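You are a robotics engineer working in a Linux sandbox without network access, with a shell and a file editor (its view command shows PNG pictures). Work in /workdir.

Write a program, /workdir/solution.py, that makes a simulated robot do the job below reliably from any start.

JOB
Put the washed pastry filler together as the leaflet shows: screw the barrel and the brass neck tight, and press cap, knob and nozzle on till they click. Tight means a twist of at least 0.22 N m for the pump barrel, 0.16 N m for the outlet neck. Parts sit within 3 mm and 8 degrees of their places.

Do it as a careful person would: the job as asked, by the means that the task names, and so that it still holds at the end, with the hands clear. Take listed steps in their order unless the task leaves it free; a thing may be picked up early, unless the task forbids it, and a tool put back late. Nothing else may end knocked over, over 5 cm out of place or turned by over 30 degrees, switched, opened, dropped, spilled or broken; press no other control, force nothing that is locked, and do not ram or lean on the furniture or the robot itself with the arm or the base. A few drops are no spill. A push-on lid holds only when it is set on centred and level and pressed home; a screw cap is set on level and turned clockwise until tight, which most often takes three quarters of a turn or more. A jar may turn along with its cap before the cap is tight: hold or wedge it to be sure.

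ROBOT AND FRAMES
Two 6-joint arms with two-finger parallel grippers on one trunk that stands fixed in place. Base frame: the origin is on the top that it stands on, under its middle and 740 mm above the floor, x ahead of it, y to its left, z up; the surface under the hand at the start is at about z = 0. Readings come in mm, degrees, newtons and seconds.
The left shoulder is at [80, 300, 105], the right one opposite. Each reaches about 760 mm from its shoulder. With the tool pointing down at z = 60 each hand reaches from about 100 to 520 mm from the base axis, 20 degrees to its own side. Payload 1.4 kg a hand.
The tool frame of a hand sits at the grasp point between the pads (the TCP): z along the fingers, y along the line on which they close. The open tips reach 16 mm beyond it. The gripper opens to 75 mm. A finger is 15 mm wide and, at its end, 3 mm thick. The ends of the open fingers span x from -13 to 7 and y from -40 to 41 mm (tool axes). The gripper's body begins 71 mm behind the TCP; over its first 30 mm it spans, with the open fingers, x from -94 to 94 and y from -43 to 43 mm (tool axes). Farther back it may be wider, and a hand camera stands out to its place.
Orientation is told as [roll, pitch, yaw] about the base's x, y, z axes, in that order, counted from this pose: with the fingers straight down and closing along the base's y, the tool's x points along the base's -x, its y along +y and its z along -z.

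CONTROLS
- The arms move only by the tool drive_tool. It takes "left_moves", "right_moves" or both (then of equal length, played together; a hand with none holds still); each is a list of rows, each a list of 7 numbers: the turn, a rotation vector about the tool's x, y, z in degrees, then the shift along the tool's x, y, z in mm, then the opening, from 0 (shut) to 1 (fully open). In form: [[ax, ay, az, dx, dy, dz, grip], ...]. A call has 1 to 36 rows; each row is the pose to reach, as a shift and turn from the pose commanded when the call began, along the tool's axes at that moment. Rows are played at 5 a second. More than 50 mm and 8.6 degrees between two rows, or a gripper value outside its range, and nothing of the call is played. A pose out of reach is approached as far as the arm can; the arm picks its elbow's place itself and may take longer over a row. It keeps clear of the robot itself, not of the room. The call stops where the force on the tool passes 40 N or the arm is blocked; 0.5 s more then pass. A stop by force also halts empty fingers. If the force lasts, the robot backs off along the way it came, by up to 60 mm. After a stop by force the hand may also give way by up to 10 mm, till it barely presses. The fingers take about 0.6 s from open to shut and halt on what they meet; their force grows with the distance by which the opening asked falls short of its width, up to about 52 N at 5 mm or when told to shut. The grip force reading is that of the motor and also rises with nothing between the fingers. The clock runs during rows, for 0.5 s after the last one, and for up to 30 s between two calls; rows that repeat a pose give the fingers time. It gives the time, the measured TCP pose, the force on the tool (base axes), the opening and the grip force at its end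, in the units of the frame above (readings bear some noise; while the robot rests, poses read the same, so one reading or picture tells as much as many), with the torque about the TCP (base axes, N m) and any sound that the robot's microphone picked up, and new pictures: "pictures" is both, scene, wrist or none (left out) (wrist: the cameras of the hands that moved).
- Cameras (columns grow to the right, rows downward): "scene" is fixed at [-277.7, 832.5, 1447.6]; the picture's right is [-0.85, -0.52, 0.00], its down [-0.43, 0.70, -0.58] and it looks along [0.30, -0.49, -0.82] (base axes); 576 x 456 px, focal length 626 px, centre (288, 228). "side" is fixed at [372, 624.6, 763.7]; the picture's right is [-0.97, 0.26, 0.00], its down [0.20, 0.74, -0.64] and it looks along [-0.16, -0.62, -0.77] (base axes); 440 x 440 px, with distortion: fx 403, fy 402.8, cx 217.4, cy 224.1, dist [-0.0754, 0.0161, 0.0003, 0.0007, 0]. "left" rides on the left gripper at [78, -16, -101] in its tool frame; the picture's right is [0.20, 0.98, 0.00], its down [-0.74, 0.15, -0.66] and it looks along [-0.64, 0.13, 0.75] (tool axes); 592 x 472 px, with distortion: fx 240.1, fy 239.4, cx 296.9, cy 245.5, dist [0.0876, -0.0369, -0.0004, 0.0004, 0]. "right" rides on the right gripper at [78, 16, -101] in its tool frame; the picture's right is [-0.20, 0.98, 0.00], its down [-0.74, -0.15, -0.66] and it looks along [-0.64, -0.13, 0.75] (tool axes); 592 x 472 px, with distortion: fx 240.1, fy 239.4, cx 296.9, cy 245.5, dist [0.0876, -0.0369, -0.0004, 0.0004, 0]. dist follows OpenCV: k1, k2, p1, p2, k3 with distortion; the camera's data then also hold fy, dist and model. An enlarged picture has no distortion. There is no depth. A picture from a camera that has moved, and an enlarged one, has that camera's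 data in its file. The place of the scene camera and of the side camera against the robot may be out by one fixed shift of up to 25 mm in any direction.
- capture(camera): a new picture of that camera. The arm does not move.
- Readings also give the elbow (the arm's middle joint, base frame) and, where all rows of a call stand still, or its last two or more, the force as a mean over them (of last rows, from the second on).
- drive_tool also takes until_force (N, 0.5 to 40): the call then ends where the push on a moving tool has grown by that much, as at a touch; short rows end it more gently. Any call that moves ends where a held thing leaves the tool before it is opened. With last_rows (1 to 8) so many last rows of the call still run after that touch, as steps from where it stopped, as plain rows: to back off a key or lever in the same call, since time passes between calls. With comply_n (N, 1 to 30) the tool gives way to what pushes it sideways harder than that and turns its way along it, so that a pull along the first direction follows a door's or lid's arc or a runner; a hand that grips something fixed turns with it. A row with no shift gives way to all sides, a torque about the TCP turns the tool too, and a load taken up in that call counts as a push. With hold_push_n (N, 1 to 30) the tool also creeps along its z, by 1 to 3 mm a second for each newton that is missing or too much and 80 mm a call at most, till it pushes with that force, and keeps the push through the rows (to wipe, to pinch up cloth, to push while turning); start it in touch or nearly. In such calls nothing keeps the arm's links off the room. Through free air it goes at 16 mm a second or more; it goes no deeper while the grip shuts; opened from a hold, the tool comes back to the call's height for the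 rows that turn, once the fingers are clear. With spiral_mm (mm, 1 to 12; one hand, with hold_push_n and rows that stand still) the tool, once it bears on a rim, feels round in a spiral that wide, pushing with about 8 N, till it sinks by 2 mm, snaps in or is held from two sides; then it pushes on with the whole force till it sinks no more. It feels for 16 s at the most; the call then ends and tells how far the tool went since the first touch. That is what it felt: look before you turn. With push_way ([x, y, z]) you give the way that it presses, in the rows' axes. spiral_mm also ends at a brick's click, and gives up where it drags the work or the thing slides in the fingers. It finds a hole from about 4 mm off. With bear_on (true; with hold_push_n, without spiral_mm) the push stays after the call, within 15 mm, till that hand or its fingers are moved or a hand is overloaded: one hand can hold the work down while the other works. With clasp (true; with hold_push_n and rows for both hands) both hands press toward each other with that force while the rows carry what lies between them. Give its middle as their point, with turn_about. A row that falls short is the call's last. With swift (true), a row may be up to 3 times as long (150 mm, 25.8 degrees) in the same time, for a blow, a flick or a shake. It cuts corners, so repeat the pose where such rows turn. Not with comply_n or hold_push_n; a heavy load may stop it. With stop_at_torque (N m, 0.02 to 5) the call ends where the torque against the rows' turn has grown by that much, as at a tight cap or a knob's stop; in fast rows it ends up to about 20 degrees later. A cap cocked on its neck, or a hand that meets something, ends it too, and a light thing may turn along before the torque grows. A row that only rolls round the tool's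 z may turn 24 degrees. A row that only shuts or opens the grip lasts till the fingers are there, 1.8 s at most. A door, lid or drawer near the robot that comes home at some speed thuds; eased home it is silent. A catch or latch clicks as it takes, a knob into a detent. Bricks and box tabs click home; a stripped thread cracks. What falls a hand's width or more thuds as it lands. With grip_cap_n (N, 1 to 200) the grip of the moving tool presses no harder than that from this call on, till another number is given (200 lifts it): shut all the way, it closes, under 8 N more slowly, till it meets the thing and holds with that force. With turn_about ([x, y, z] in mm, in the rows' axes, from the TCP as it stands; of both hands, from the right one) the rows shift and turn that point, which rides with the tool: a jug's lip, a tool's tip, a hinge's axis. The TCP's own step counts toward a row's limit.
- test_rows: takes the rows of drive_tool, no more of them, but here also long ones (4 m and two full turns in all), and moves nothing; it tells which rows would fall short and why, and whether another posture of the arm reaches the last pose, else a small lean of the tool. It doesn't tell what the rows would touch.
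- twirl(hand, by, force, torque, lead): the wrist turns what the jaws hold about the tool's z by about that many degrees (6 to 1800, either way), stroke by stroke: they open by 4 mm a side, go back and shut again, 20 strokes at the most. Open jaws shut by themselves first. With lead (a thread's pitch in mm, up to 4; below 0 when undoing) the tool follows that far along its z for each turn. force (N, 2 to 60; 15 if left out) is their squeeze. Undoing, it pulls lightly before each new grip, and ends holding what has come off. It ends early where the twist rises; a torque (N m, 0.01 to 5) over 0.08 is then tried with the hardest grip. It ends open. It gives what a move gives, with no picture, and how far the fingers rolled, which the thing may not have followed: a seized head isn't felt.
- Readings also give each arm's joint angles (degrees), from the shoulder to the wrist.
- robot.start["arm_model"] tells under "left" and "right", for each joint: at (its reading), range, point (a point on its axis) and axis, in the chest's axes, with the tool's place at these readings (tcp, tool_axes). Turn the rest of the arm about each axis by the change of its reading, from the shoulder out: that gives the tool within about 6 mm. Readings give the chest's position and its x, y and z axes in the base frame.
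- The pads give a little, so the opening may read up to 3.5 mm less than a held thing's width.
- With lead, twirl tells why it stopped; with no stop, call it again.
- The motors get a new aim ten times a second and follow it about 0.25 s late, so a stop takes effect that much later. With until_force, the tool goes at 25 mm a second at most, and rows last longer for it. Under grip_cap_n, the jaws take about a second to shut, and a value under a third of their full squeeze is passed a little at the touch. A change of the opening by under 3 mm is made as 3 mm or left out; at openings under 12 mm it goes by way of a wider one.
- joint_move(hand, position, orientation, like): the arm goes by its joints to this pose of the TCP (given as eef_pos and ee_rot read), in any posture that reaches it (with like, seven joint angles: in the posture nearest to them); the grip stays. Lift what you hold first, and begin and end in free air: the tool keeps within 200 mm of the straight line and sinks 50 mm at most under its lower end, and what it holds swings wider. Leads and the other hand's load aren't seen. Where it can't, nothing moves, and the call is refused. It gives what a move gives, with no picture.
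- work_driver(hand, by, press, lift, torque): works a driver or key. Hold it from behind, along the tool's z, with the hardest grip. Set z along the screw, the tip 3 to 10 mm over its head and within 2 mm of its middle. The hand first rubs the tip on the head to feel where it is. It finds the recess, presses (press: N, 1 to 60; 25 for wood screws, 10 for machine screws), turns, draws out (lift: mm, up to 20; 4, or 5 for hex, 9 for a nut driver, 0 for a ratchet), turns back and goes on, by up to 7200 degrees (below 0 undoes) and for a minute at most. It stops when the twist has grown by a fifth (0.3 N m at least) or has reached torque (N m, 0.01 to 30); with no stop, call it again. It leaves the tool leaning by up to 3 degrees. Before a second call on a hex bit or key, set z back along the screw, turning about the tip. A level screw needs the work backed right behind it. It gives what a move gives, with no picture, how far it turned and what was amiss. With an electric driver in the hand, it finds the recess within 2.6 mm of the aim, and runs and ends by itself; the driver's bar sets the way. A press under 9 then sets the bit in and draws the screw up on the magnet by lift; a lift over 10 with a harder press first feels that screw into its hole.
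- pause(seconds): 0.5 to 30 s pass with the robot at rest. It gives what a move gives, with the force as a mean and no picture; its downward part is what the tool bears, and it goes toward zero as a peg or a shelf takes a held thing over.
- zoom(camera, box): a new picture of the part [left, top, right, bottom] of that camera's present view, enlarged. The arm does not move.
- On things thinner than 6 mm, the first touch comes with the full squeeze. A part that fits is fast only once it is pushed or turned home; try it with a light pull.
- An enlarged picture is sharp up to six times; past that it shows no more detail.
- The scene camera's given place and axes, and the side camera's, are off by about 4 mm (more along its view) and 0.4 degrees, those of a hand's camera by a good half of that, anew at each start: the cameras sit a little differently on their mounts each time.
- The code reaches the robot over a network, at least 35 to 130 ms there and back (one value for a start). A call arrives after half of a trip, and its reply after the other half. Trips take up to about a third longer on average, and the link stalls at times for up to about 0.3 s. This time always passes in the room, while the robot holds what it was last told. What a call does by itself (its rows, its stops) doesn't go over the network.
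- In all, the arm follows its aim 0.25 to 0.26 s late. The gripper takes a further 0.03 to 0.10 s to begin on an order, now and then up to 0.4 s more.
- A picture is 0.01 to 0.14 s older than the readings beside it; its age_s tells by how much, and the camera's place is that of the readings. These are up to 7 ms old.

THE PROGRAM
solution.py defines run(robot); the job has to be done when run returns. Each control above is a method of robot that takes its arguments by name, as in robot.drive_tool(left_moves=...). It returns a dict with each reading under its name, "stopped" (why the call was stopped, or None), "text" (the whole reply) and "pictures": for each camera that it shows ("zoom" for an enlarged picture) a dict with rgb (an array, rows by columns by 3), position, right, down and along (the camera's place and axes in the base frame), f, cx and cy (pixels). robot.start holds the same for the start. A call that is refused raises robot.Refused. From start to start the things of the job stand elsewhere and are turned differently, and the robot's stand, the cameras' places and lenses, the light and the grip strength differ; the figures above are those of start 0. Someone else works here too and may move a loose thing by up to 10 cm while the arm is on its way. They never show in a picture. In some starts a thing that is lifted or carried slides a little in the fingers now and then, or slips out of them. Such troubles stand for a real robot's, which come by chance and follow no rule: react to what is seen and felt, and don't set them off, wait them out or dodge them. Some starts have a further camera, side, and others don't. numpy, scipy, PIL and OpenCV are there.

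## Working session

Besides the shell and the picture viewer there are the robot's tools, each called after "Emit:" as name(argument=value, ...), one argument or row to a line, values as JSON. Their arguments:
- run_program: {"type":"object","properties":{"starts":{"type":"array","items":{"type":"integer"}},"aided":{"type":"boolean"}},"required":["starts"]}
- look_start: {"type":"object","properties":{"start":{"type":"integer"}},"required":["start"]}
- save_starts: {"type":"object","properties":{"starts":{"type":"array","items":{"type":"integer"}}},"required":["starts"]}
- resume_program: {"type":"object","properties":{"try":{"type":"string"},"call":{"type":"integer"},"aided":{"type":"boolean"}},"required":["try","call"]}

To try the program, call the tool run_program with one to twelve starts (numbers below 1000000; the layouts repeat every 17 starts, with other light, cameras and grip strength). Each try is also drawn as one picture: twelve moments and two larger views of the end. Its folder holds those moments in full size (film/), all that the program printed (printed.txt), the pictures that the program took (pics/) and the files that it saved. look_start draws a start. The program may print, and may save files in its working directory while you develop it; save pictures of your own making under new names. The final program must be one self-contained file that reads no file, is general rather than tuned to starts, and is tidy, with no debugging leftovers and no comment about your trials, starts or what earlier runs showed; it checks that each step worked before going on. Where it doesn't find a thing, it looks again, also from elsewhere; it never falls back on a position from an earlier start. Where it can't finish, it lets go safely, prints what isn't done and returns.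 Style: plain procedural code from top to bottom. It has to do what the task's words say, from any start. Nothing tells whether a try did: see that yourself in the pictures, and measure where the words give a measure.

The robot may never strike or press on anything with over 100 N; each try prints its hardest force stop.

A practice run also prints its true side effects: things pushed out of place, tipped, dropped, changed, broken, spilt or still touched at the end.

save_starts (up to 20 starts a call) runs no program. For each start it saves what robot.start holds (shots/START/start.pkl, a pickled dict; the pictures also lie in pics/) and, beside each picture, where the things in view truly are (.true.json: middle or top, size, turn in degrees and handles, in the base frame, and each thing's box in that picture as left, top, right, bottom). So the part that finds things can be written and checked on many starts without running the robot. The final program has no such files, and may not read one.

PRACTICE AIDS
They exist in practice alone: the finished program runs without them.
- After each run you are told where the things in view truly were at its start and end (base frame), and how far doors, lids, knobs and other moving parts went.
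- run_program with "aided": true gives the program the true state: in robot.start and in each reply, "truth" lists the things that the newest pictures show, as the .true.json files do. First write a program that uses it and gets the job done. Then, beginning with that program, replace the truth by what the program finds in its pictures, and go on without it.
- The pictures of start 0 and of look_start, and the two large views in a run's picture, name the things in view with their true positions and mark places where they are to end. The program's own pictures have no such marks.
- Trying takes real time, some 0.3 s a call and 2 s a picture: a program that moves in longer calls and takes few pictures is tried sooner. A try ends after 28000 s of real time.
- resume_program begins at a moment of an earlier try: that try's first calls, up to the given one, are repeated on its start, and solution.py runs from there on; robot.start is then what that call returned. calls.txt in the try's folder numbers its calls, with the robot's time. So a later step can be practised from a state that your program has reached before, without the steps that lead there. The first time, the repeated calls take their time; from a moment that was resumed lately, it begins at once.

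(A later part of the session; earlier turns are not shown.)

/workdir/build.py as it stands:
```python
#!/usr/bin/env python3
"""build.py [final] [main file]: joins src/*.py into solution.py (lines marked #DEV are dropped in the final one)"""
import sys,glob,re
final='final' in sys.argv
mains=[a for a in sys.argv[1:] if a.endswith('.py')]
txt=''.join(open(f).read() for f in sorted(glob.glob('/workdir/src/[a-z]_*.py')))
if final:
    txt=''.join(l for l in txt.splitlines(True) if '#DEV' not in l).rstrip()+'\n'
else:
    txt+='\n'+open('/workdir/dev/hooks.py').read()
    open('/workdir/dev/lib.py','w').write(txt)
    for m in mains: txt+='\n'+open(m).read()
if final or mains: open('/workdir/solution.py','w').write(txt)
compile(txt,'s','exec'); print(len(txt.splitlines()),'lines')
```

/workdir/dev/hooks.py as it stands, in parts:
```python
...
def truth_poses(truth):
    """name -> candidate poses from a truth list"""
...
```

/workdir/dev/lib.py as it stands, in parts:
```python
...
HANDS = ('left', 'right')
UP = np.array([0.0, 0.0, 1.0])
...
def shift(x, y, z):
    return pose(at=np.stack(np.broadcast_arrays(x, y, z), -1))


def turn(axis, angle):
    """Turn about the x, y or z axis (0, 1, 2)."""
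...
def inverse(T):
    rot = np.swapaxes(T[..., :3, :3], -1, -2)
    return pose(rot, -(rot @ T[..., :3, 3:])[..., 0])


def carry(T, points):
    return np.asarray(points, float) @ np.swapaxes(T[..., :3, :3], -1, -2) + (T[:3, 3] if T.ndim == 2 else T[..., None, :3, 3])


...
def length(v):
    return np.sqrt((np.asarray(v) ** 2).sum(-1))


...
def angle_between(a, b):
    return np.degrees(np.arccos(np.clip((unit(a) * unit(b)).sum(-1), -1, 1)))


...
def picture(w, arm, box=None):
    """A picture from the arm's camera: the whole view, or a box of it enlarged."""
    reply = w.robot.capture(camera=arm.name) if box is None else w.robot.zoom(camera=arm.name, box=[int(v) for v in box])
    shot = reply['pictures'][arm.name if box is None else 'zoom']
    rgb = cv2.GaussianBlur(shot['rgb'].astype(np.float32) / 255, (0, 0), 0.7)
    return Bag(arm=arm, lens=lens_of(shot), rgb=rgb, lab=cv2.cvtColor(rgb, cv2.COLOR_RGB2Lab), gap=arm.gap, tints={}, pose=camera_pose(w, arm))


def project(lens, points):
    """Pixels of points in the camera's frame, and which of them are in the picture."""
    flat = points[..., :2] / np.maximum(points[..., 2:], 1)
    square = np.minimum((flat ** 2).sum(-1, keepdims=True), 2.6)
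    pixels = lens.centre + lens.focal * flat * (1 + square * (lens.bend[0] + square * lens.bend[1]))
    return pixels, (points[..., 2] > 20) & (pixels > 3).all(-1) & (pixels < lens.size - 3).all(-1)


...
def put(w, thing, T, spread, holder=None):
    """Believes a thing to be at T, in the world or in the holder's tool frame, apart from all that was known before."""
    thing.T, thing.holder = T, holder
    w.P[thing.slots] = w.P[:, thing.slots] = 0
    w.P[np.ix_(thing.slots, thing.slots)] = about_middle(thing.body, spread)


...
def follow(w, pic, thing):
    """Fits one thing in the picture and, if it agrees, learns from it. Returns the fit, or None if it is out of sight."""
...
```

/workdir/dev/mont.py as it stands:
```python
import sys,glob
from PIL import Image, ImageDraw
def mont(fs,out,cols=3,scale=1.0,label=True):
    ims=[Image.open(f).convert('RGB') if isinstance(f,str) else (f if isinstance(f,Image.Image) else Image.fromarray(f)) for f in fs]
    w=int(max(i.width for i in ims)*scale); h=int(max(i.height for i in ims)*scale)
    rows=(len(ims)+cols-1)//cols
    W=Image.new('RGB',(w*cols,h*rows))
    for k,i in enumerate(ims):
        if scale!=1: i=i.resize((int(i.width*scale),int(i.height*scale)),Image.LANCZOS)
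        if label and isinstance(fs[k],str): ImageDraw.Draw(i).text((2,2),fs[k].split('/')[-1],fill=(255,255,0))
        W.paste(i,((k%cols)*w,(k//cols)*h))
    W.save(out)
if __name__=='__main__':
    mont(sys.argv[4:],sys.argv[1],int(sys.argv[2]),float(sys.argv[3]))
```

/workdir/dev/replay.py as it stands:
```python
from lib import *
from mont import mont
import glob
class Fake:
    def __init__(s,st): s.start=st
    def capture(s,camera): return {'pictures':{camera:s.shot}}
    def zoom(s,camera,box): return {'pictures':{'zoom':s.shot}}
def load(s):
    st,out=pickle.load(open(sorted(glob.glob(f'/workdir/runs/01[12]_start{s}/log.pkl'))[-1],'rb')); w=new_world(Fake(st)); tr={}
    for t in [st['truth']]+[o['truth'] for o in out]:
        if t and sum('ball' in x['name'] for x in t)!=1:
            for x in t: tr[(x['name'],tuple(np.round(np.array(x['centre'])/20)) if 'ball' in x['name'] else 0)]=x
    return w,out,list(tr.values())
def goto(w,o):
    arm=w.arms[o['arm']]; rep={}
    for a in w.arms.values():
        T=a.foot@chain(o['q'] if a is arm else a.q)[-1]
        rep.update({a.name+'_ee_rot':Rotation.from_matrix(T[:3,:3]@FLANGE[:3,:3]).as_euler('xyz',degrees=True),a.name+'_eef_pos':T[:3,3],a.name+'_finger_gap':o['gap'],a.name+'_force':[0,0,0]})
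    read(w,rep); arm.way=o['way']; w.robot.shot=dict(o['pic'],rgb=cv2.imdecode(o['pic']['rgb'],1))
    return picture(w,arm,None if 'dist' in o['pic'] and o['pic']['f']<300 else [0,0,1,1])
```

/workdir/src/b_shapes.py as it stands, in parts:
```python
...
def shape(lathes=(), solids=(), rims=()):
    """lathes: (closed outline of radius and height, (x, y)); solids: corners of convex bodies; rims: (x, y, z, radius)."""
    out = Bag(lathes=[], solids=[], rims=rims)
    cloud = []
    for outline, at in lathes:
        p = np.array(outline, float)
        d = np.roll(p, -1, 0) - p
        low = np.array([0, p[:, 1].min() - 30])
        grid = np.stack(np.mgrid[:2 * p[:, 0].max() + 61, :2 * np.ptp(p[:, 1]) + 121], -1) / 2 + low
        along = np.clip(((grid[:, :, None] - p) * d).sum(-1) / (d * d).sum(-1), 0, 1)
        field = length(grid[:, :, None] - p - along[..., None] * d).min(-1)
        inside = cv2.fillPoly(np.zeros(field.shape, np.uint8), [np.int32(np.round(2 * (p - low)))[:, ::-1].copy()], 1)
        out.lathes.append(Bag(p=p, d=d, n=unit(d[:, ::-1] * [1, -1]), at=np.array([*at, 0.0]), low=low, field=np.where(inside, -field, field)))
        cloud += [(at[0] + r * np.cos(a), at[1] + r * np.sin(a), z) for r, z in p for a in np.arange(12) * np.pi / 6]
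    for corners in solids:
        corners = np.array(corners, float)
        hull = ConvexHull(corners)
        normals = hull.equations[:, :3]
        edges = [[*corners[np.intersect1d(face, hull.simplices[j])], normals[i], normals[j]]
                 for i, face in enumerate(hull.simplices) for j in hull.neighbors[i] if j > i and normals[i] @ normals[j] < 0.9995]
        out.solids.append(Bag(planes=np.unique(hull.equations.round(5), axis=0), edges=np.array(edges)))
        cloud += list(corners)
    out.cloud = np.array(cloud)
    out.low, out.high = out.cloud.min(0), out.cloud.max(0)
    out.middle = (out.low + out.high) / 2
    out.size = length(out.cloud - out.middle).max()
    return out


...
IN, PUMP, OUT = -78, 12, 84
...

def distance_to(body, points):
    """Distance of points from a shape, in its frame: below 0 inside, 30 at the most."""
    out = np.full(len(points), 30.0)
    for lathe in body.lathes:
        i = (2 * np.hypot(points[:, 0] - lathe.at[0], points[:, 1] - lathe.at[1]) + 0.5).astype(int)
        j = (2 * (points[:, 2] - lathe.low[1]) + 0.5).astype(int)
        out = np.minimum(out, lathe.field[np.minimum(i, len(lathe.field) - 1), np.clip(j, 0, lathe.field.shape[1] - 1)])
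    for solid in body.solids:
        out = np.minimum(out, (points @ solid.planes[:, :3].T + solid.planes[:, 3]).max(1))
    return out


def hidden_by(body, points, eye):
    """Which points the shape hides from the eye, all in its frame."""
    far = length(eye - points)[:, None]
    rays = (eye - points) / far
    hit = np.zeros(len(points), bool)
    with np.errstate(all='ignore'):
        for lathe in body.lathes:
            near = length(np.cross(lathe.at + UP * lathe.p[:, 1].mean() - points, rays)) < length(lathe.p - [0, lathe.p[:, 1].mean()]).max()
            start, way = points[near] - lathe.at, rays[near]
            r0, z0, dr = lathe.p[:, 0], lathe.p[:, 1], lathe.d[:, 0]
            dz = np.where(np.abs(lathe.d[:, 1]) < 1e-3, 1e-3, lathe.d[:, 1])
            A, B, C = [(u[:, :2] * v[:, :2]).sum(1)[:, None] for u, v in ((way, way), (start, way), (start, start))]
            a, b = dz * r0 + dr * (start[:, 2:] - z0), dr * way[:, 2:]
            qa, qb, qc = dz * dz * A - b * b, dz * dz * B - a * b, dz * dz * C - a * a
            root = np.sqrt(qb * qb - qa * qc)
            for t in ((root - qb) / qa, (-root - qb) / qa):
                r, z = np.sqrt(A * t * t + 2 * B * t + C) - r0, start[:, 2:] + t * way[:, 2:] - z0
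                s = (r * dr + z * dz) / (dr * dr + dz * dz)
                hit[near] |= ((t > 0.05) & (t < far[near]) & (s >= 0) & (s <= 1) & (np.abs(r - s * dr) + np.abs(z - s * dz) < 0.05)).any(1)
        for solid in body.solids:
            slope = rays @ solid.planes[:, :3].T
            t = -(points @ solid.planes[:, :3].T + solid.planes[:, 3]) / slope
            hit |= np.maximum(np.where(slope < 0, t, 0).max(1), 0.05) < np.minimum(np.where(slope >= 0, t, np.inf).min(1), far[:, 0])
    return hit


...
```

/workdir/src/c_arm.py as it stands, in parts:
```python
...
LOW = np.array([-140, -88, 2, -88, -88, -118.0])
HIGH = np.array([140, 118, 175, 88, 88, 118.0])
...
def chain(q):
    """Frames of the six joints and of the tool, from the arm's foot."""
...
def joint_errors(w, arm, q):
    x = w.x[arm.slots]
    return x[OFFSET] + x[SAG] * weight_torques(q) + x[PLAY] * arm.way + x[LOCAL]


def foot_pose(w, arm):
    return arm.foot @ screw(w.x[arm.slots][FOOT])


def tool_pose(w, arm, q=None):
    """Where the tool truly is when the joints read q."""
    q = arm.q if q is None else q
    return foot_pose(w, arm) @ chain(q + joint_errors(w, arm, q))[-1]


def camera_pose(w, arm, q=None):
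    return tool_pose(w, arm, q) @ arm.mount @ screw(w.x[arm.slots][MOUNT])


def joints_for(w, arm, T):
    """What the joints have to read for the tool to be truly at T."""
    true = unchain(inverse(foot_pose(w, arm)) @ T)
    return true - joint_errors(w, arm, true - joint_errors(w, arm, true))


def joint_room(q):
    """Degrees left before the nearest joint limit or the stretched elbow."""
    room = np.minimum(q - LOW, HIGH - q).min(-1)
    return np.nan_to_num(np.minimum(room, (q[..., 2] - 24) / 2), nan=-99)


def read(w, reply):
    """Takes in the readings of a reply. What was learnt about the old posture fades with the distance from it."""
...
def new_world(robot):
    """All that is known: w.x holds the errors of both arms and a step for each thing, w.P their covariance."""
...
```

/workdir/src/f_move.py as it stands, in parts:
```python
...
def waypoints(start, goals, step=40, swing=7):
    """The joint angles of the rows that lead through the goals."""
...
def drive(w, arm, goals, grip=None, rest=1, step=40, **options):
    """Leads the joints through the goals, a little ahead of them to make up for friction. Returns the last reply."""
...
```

```bash
cd /workdir; python3 - <<'E'
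s=open('/workdir/src/b_shapes.py').read()
i=s.index('def distance_to'); j=s.index('def hidden_by')
s=s[:i]+'''def distance_to(body, points):
    """Distance of points from a shape, in its frame; below 0 inside."""
    out = np.full(len(points), 99.0)
    for lathe in body.lathes:
        cell = 2 * np.c_[np.hypot(points[:, 0] - lathe.at[0], points[:, 1] - lathe.at[1]), points[:, 2] - lathe.low[1]]
        known = np.clip(cell + 0.5, 0, np.array(lathe.field.shape) - 1).astype(int)
        out = np.minimum(out, lathe.field[known[:, 0], known[:, 1]] + np.maximum(length(cell - known) - 1, 0) / 2)
    for solid in body.solids:
        out = np.minimum(out, (points @ solid.planes[:, :3].T + solid.planes[:, 3]).max(1))
    return out


'''+s[j:]
open('/workdir/src/b_shapes.py','w').write(s)
E
cat > src/e_room.py <<'E'
# ---------------------------------------------------------------- keeping clear

def finger_balls():
    out = []
    for z in (14.5, 10, 5, -1, -7, -14, -23, -34, -48):
        r = np.interp(-z, (-16, 12, 50), (3, 7, 23)) / 2
        back = np.interp(-z, (-16, 12, 32, 48), (-9, -31, -55, -98))
        out += [(x, r, z, r) for x in np.linspace(7 - r, back + r, 4 if z > -20 else 5)]
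    return np.array(out)


FINGER_BALLS = finger_balls()
PALM_BALLS = np.array([(x, y, -70, 12) for x in (-5, -25, -45, -65, -83) for y in (-32, -11, 11, 32)]
                      + [(-44, 0, -100, 29), (-44, 0, -130, 29), (-82, 0, -92, 15), (0, 0, -112, 12), (25, 0, -112, 14), (50, 0, -112, 18)])
LINK_BALLS = ((1, (0, 0, 90), 45), (1, (0, 0, 180), 45), (2, (0, 0, 0), 50), (2, (70, 0, 55), 40), (2, (160, 0, 60), 35),
              (3, (0, 0, 0), 45), (3, (50, 0, -60), 42), (4, (0, 0, 0), 40))
PARK = {name: np.array([side * 60, -25, 95, 70, 0, 0.0]) for name, side in zip(HANDS, (1, -1))}


def hand_balls(arm, gap):
    """Centres and radii of balls that fill the gripper, in the tool's frame."""
    fingers = FINGER_BALLS + [0, gap / 2, 0, 0]
    return np.r_[fingers, fingers * [1, -1, 1, 1], PALM_BALLS, [[84, arm.mount[1, 3], -106, 21]]]


def link_balls(w, arm, q):
    frames = chain(q + joint_errors(w, arm, q))
    foot = foot_pose(w, arm)
    centres = np.concatenate([carry(foot @ frames[link], [at]) for link, at, _ in LINK_BALLS], -2)
    return foot @ frames[-1], centres, np.array([ball[2] for ball in LINK_BALLS], float)


def room_round(w, centres, radii, skip=()):
    """For each set of balls, the smallest gap to the table and to the things on it."""
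    gaps = centres[..., 2] - radii
    for thing in w.things.values():
        if thing.T is not None and not thing.holder and thing not in skip:
            near = np.nonzero(centres[..., 2] - radii < carry(thing.T, thing.body.cloud)[:, 2].max() + 40)
            points = carry(inverse(thing.T), centres[near])
            close = ((points > thing.body.low - 40 - radii[near[1], None]) & (points < thing.body.high + 40 + radii[near[1], None])).all(1)
            near = near[0][close], near[1][close]
            gaps[near] = np.minimum(gaps[near], distance_to(thing.body, points[close]) - radii[near[1]])
    return gaps


def clearance(w, arm, q, gap=None, skip=(), load=True):
    """For each posture, the smallest gap between the arm, with what it holds, and everything else; 40 at the most."""
    T, links, link_radii = link_balls(w, arm, q)
    balls = hand_balls(arm, arm.gap if gap is None else gap)
    if load and arm.load:
        points = carry(arm.load.T, arm.load.body.skin)
        balls = np.r_[balls, np.c_[points, np.zeros(len(points))]]
    centres, radii = np.concatenate([carry(T, balls[:, :3]), links], 1), np.r_[balls[:, 3], link_radii]
    gaps = room_round(w, centres, radii, skip).min(1)
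    stand = [(np.array([0, 0, z]), 45) for z in range(0, 700, 50)] + [(a.foot[:3, 3] - [0, 0, z], 55) for a in w.arms.values() for z in (0, 40)]
    other = w.arms[HANDS[arm.name == 'left']]
    tool, places, sizes = link_balls(w, other, other.q)
    stand += [*zip(places, sizes + 10), (carry(tool, [-20, 0, -60]), 125)]
    coarse = np.r_[0, 3, len(FINGER_BALLS), len(FINGER_BALLS) + 3, 2 * len(FINGER_BALLS):len(radii) - len(LINK_BALLS), -3:0]
    for centre, size in stand:
        gaps = np.minimum(gaps, (length(centres[:, coarse] - centre) - radii[coarse]).min(1) - size)
    return np.minimum(gaps, 40)


def route(w, arm, goal, margin=20):
    """Postures that lead to the goal through free air, or None."""
    lifts = np.array([[0, -8, 0, 0, 0, 0], [0, -18, 0, 0, 0, 0], [0, -8, -14, 14, 0, 0], [0, -32, 8, 0, 0, 0], [0, -20, -20, 20, 0, 0]])
    high = [np.array([q[0], -15, 85, 70, 0, q[5]]) for q in (arm.q, goal)]
    nodes = np.array([arm.q, goal, *np.clip([*(arm.q + lifts), *(goal + lifts)], LOW + 3, HIGH - 3), *high])
    limit = np.minimum(clearance(w, arm, nodes[:2]) - 1.5, margin)
    ends = chain(nodes[:2])[-1][:, :3, 3]

    def free(a, b):
        qs = np.array(waypoints(nodes[a], [nodes[b]], 12, 5))
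        away = length(chain(qs)[-1][:, None, :3, 3] - ends)
        return (clearance(w, arm, qs) > np.minimum((limit + 0.2 * away).min(1), margin)).all()

    costs = length((nodes[:, None] - nodes) * [1.5, 1.5, 1, 0.7, 0.5, 0.3])
    paths = [[0, 1]] + [[0, a, 1] for a in range(2, len(nodes))] + [[0, a, b, 1] for a in range(2, len(nodes)) for b in range(2, len(nodes)) if a != b]
    paths += [[0, a, 12, 13, b, 1] for a in range(2, 7) for b in range(7, 12)]
    known = {}
    for path in sorted(paths, key=lambda p: costs[p[:-1], p[1:]].sum() + 3 * len(p)):
        legs = list(zip(path, path[1:]))
        if all(known.get(leg, True) for leg in legs) and all(known[leg] if leg in known else known.setdefault(leg, free(*leg)) for leg in legs):
            return list(nodes[path[1:]])
    return None


def views_of(w, arm, target, distance, floor=0, avoid=(), skip=()):
    """Postures from which the camera sees the target well, best first; avoid lists directions that were tried."""
    grid = np.meshgrid(np.arange(0, 360, 15), [4, 16, 28, 40, 52], np.arange(0, 360, 15), distance * np.array([0.85, 1, 1.2, 1.5]))
    bearing, slant, roll, far = (v.ravel() for v in grid)
    cameras = shift(*target) @ turn(2, bearing) @ turn(1, slant) @ shift(0, 0, far) @ turn(0, 180) @ turn(2, roll) @ turn(0, -26)
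    q = joints_for(w, arm, cameras @ inverse(arm.mount))
    cost = np.abs(slant - 12) + 70 * np.abs(np.log(far / distance)) + 0.12 * length(q - arm.q) + 0.15 * np.abs(q[:, 4])
    for way in avoid:
        cost += 1.5 * np.maximum(35 - angle_between(cameras[:, :3, 3] - target, way), 0)
    best = np.nonzero(joint_room(q) > 3)[0]
    best = best[np.argsort(cost[best])[:600]]
    balls = hand_balls(arm, 75)
    ok = (carry(tool_pose(w, arm, q[best]), balls[:, :3])[..., 2] - balls[:, 3]).min(1, initial=999) > floor
    for thing in w.things.values():
        if thing.T is not None and not thing.holder and thing not in skip and length(carry(thing.T, thing.body.middle) - target) > 15:
            back = inverse(thing.T)
            ok &= ~hidden_by(thing.body, carry(back, cameras[best, :3, 3]), carry(back, target + 3 * UP))
    best = best[ok][:200]
    return q[best[clearance(w, arm, q[best]) > 22]]


E
python3 - <<'E'
s=open('/workdir/src/b_shapes.py').read()
s=s.replace("""        cloud += [(at[0] + r * np.cos(a), at[1] + r * np.sin(a), z) for r, z in p for a in np.arange(12) * np.pi / 6]
""","""        cloud += [(at[0] + r * np.cos(a), at[1] + r * np.sin(a), z) for r, z in p for a in np.arange(12) * np.pi / 6]
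""")
s=s.replace("""    out.low, out.high =""","""    out.skin = out.cloud[ConvexHull(out.cloud).vertices]
    out.low, out.high =""")
open('/workdir/src/b_shapes.py','w').write(s)
E
cat >> src/f_move.py <<'E'
def travel(w, arm, goal):
    """Takes the arm to a posture through free air. Says whether it got there."""
    way = route(w, arm, goal)
    if way is None:
        return False
    return not drive(w, arm, way)['stopped'] and length(arm.q - goal) < 8


def take_turn(w, arm):
    """Parks the other arm, so that this one has the table to itself."""
    other = w.arms[HANDS[arm.name == 'left']]
    if length(other.q - PARK[other.name]) > 10 and not travel(w, other, PARK[other.name]):
        drive(w, other, [other.q - [0, 20, 0, 0, 0, 0], PARK[other.name]])


def zoom_box(w, arm, target, half):
    """The box of the camera's view that shows so many mm round the target."""
    at = carry(inverse(camera_pose(w, arm)), target)
    size = np.clip(half * arm.lens.focal[1] / at[2] * 2 / arm.lens.size[1], 0.25, 1) * arm.lens.size
    corner = np.clip(project(arm.lens, at)[0] - size / 2, 0, arm.lens.size - size)
    return np.r_[corner, corner + size]


E
cat > exp/e4.py <<'E'
def run(robot):
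    w=new_world(robot); out=[]; done=set()
    def snap(arm,tag,box=None):
        r=robot.capture(camera=arm.name) if box is None else robot.zoom(camera=arm.name,box=[int(v) for v in box])
        p=dict(list(r['pictures'].values())[0]); p['rgb']=cv2.imencode('.png',p['rgb'])[1]
        out.append(dict(arm=arm.name,tag=tag,q=arm.q.copy(),way=arm.way.copy(),gap=arm.gap,pic=p,truth=r.get('truth')))
        w.robot=Bag(capture=lambda **k:r,zoom=lambda **k:r); pic=picture(w,arm,box); w.robot=robot
        init(r['truth'])
        if tag!='first':
            for n in ('hopper board','pump board','base'):
                if w.things[n].T is not None: follow(w,pic,w.things[n])
    def init(tr):
        for n,Ts in truth_poses(tr).items():
            if n not in done: done.add(n); put(w,w.things[n],Ts[0],[.4,.4,.1,.05,.05,.4])
    init(robot.start['truth'])
    for h,arm in w.arms.items():
        s=1 if h=='left' else -1
        drive(w,arm,[arm.q-[0,15,0,0,0,0]])
        for sw in (-45,-10,25):
            drive(w,arm,[np.array([sw*s,-22,102,85,0,0.])]); snap(arm,'first')
        drive(w,arm,[PARK[h]])
    B=w.things['base'].T
    if 'leaflet' not in done: put(w,w.things['leaflet'],B@shift(0,256,0),[1]*6)
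    for h,arm in w.arms.items():
        s=-1 if h=='left' else 1; take_turn(w,arm)
        for x,y in ((270,0),(350,-110),(350,90),(150,90),(150,-110),(0,0),(-150,0)):
            t=carry(B,[s*x,y,15]); qs=views_of(w,arm,t,310,150)
            if not len(qs) or not travel(w,arm,qs[0]): print('no view',h,x,y,len(qs)); continue
            if x in (270,0): snap(arm,('wide',x,y))
            snap(arm,('zoom',x,y),[149,8,445,244])
            if x==270:
                snap(arm,'finger',[198,140,395,297]); drive(w,arm,[],grip=24,rest=4); snap(arm,'finger',[198,140,395,297]); drive(w,arm,[],grip=75,rest=4)
        for n in (('cage','ball for IN','hopper') if h=='left' else ('barrel','neck','nozzle','knob')):
            if n not in done: continue
            t=w.things[n]; c=carry(t.T,t.body.middle); qs=views_of(w,arm,c,170)
            if not len(qs) or not travel(w,arm,qs[0]): print('no view',n,len(qs)); continue
            snap(arm,('close',n),zoom_box(w,arm,c,70))
    st={k:v for k,v in robot.start.items()}; st['pictures']={h:st['pictures'][h] for h in HANDS}
    pickle.dump((st,out),open('log.pkl','wb'))
E
python3 build.py exp/e4.py; cat > /tmp/t2.py <<'E'
import sys; sys.path.insert(0,'/workdir/dev')
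from replay import *
w,out,tr=load(0)
for n,Ts in truth_poses(tr).items(): put(w,w.things[n],Ts[0],[1]*6)
arm=w.arms['right']; w.arms['left'].q=PARK['left']
t0=time.time(); qs=views_of(w,arm,np.array([226,-130,16.]),170); print(len(qs),qs[:2],time.time()-t0)
print(route(w,arm,qs[0]),time.time()-t0); print(route(w,arm,PARK['right']),time.time()-t0, clearance(w,arm,np.array([arm.q,PARK['right']])))
E
OMP_NUM_THREADS=1 python3 /tmp/t2.py
```

```text
790 lines
77 [[ 39.89   8.31 104.21  65.03   0.27  13.18]
 [ 43.43   9.23 103.14  65.14   0.07   1.73]] 0.05963873863220215
[array([ 0.25, 16.7 , 59.04, 85.  , -0.49,  0.65]), array([ 39.89,   8.31, 104.21,  65.03,   0.27,  13.18])] 0.0855112075805664
[array([ 0.25, 16.7 , 59.04, 85.  , -0.49,  0.65]), array([-60., -25.,  95.,  70.,   0.,   0.])] 0.10762882232666016 [12.39 40.  ]
```

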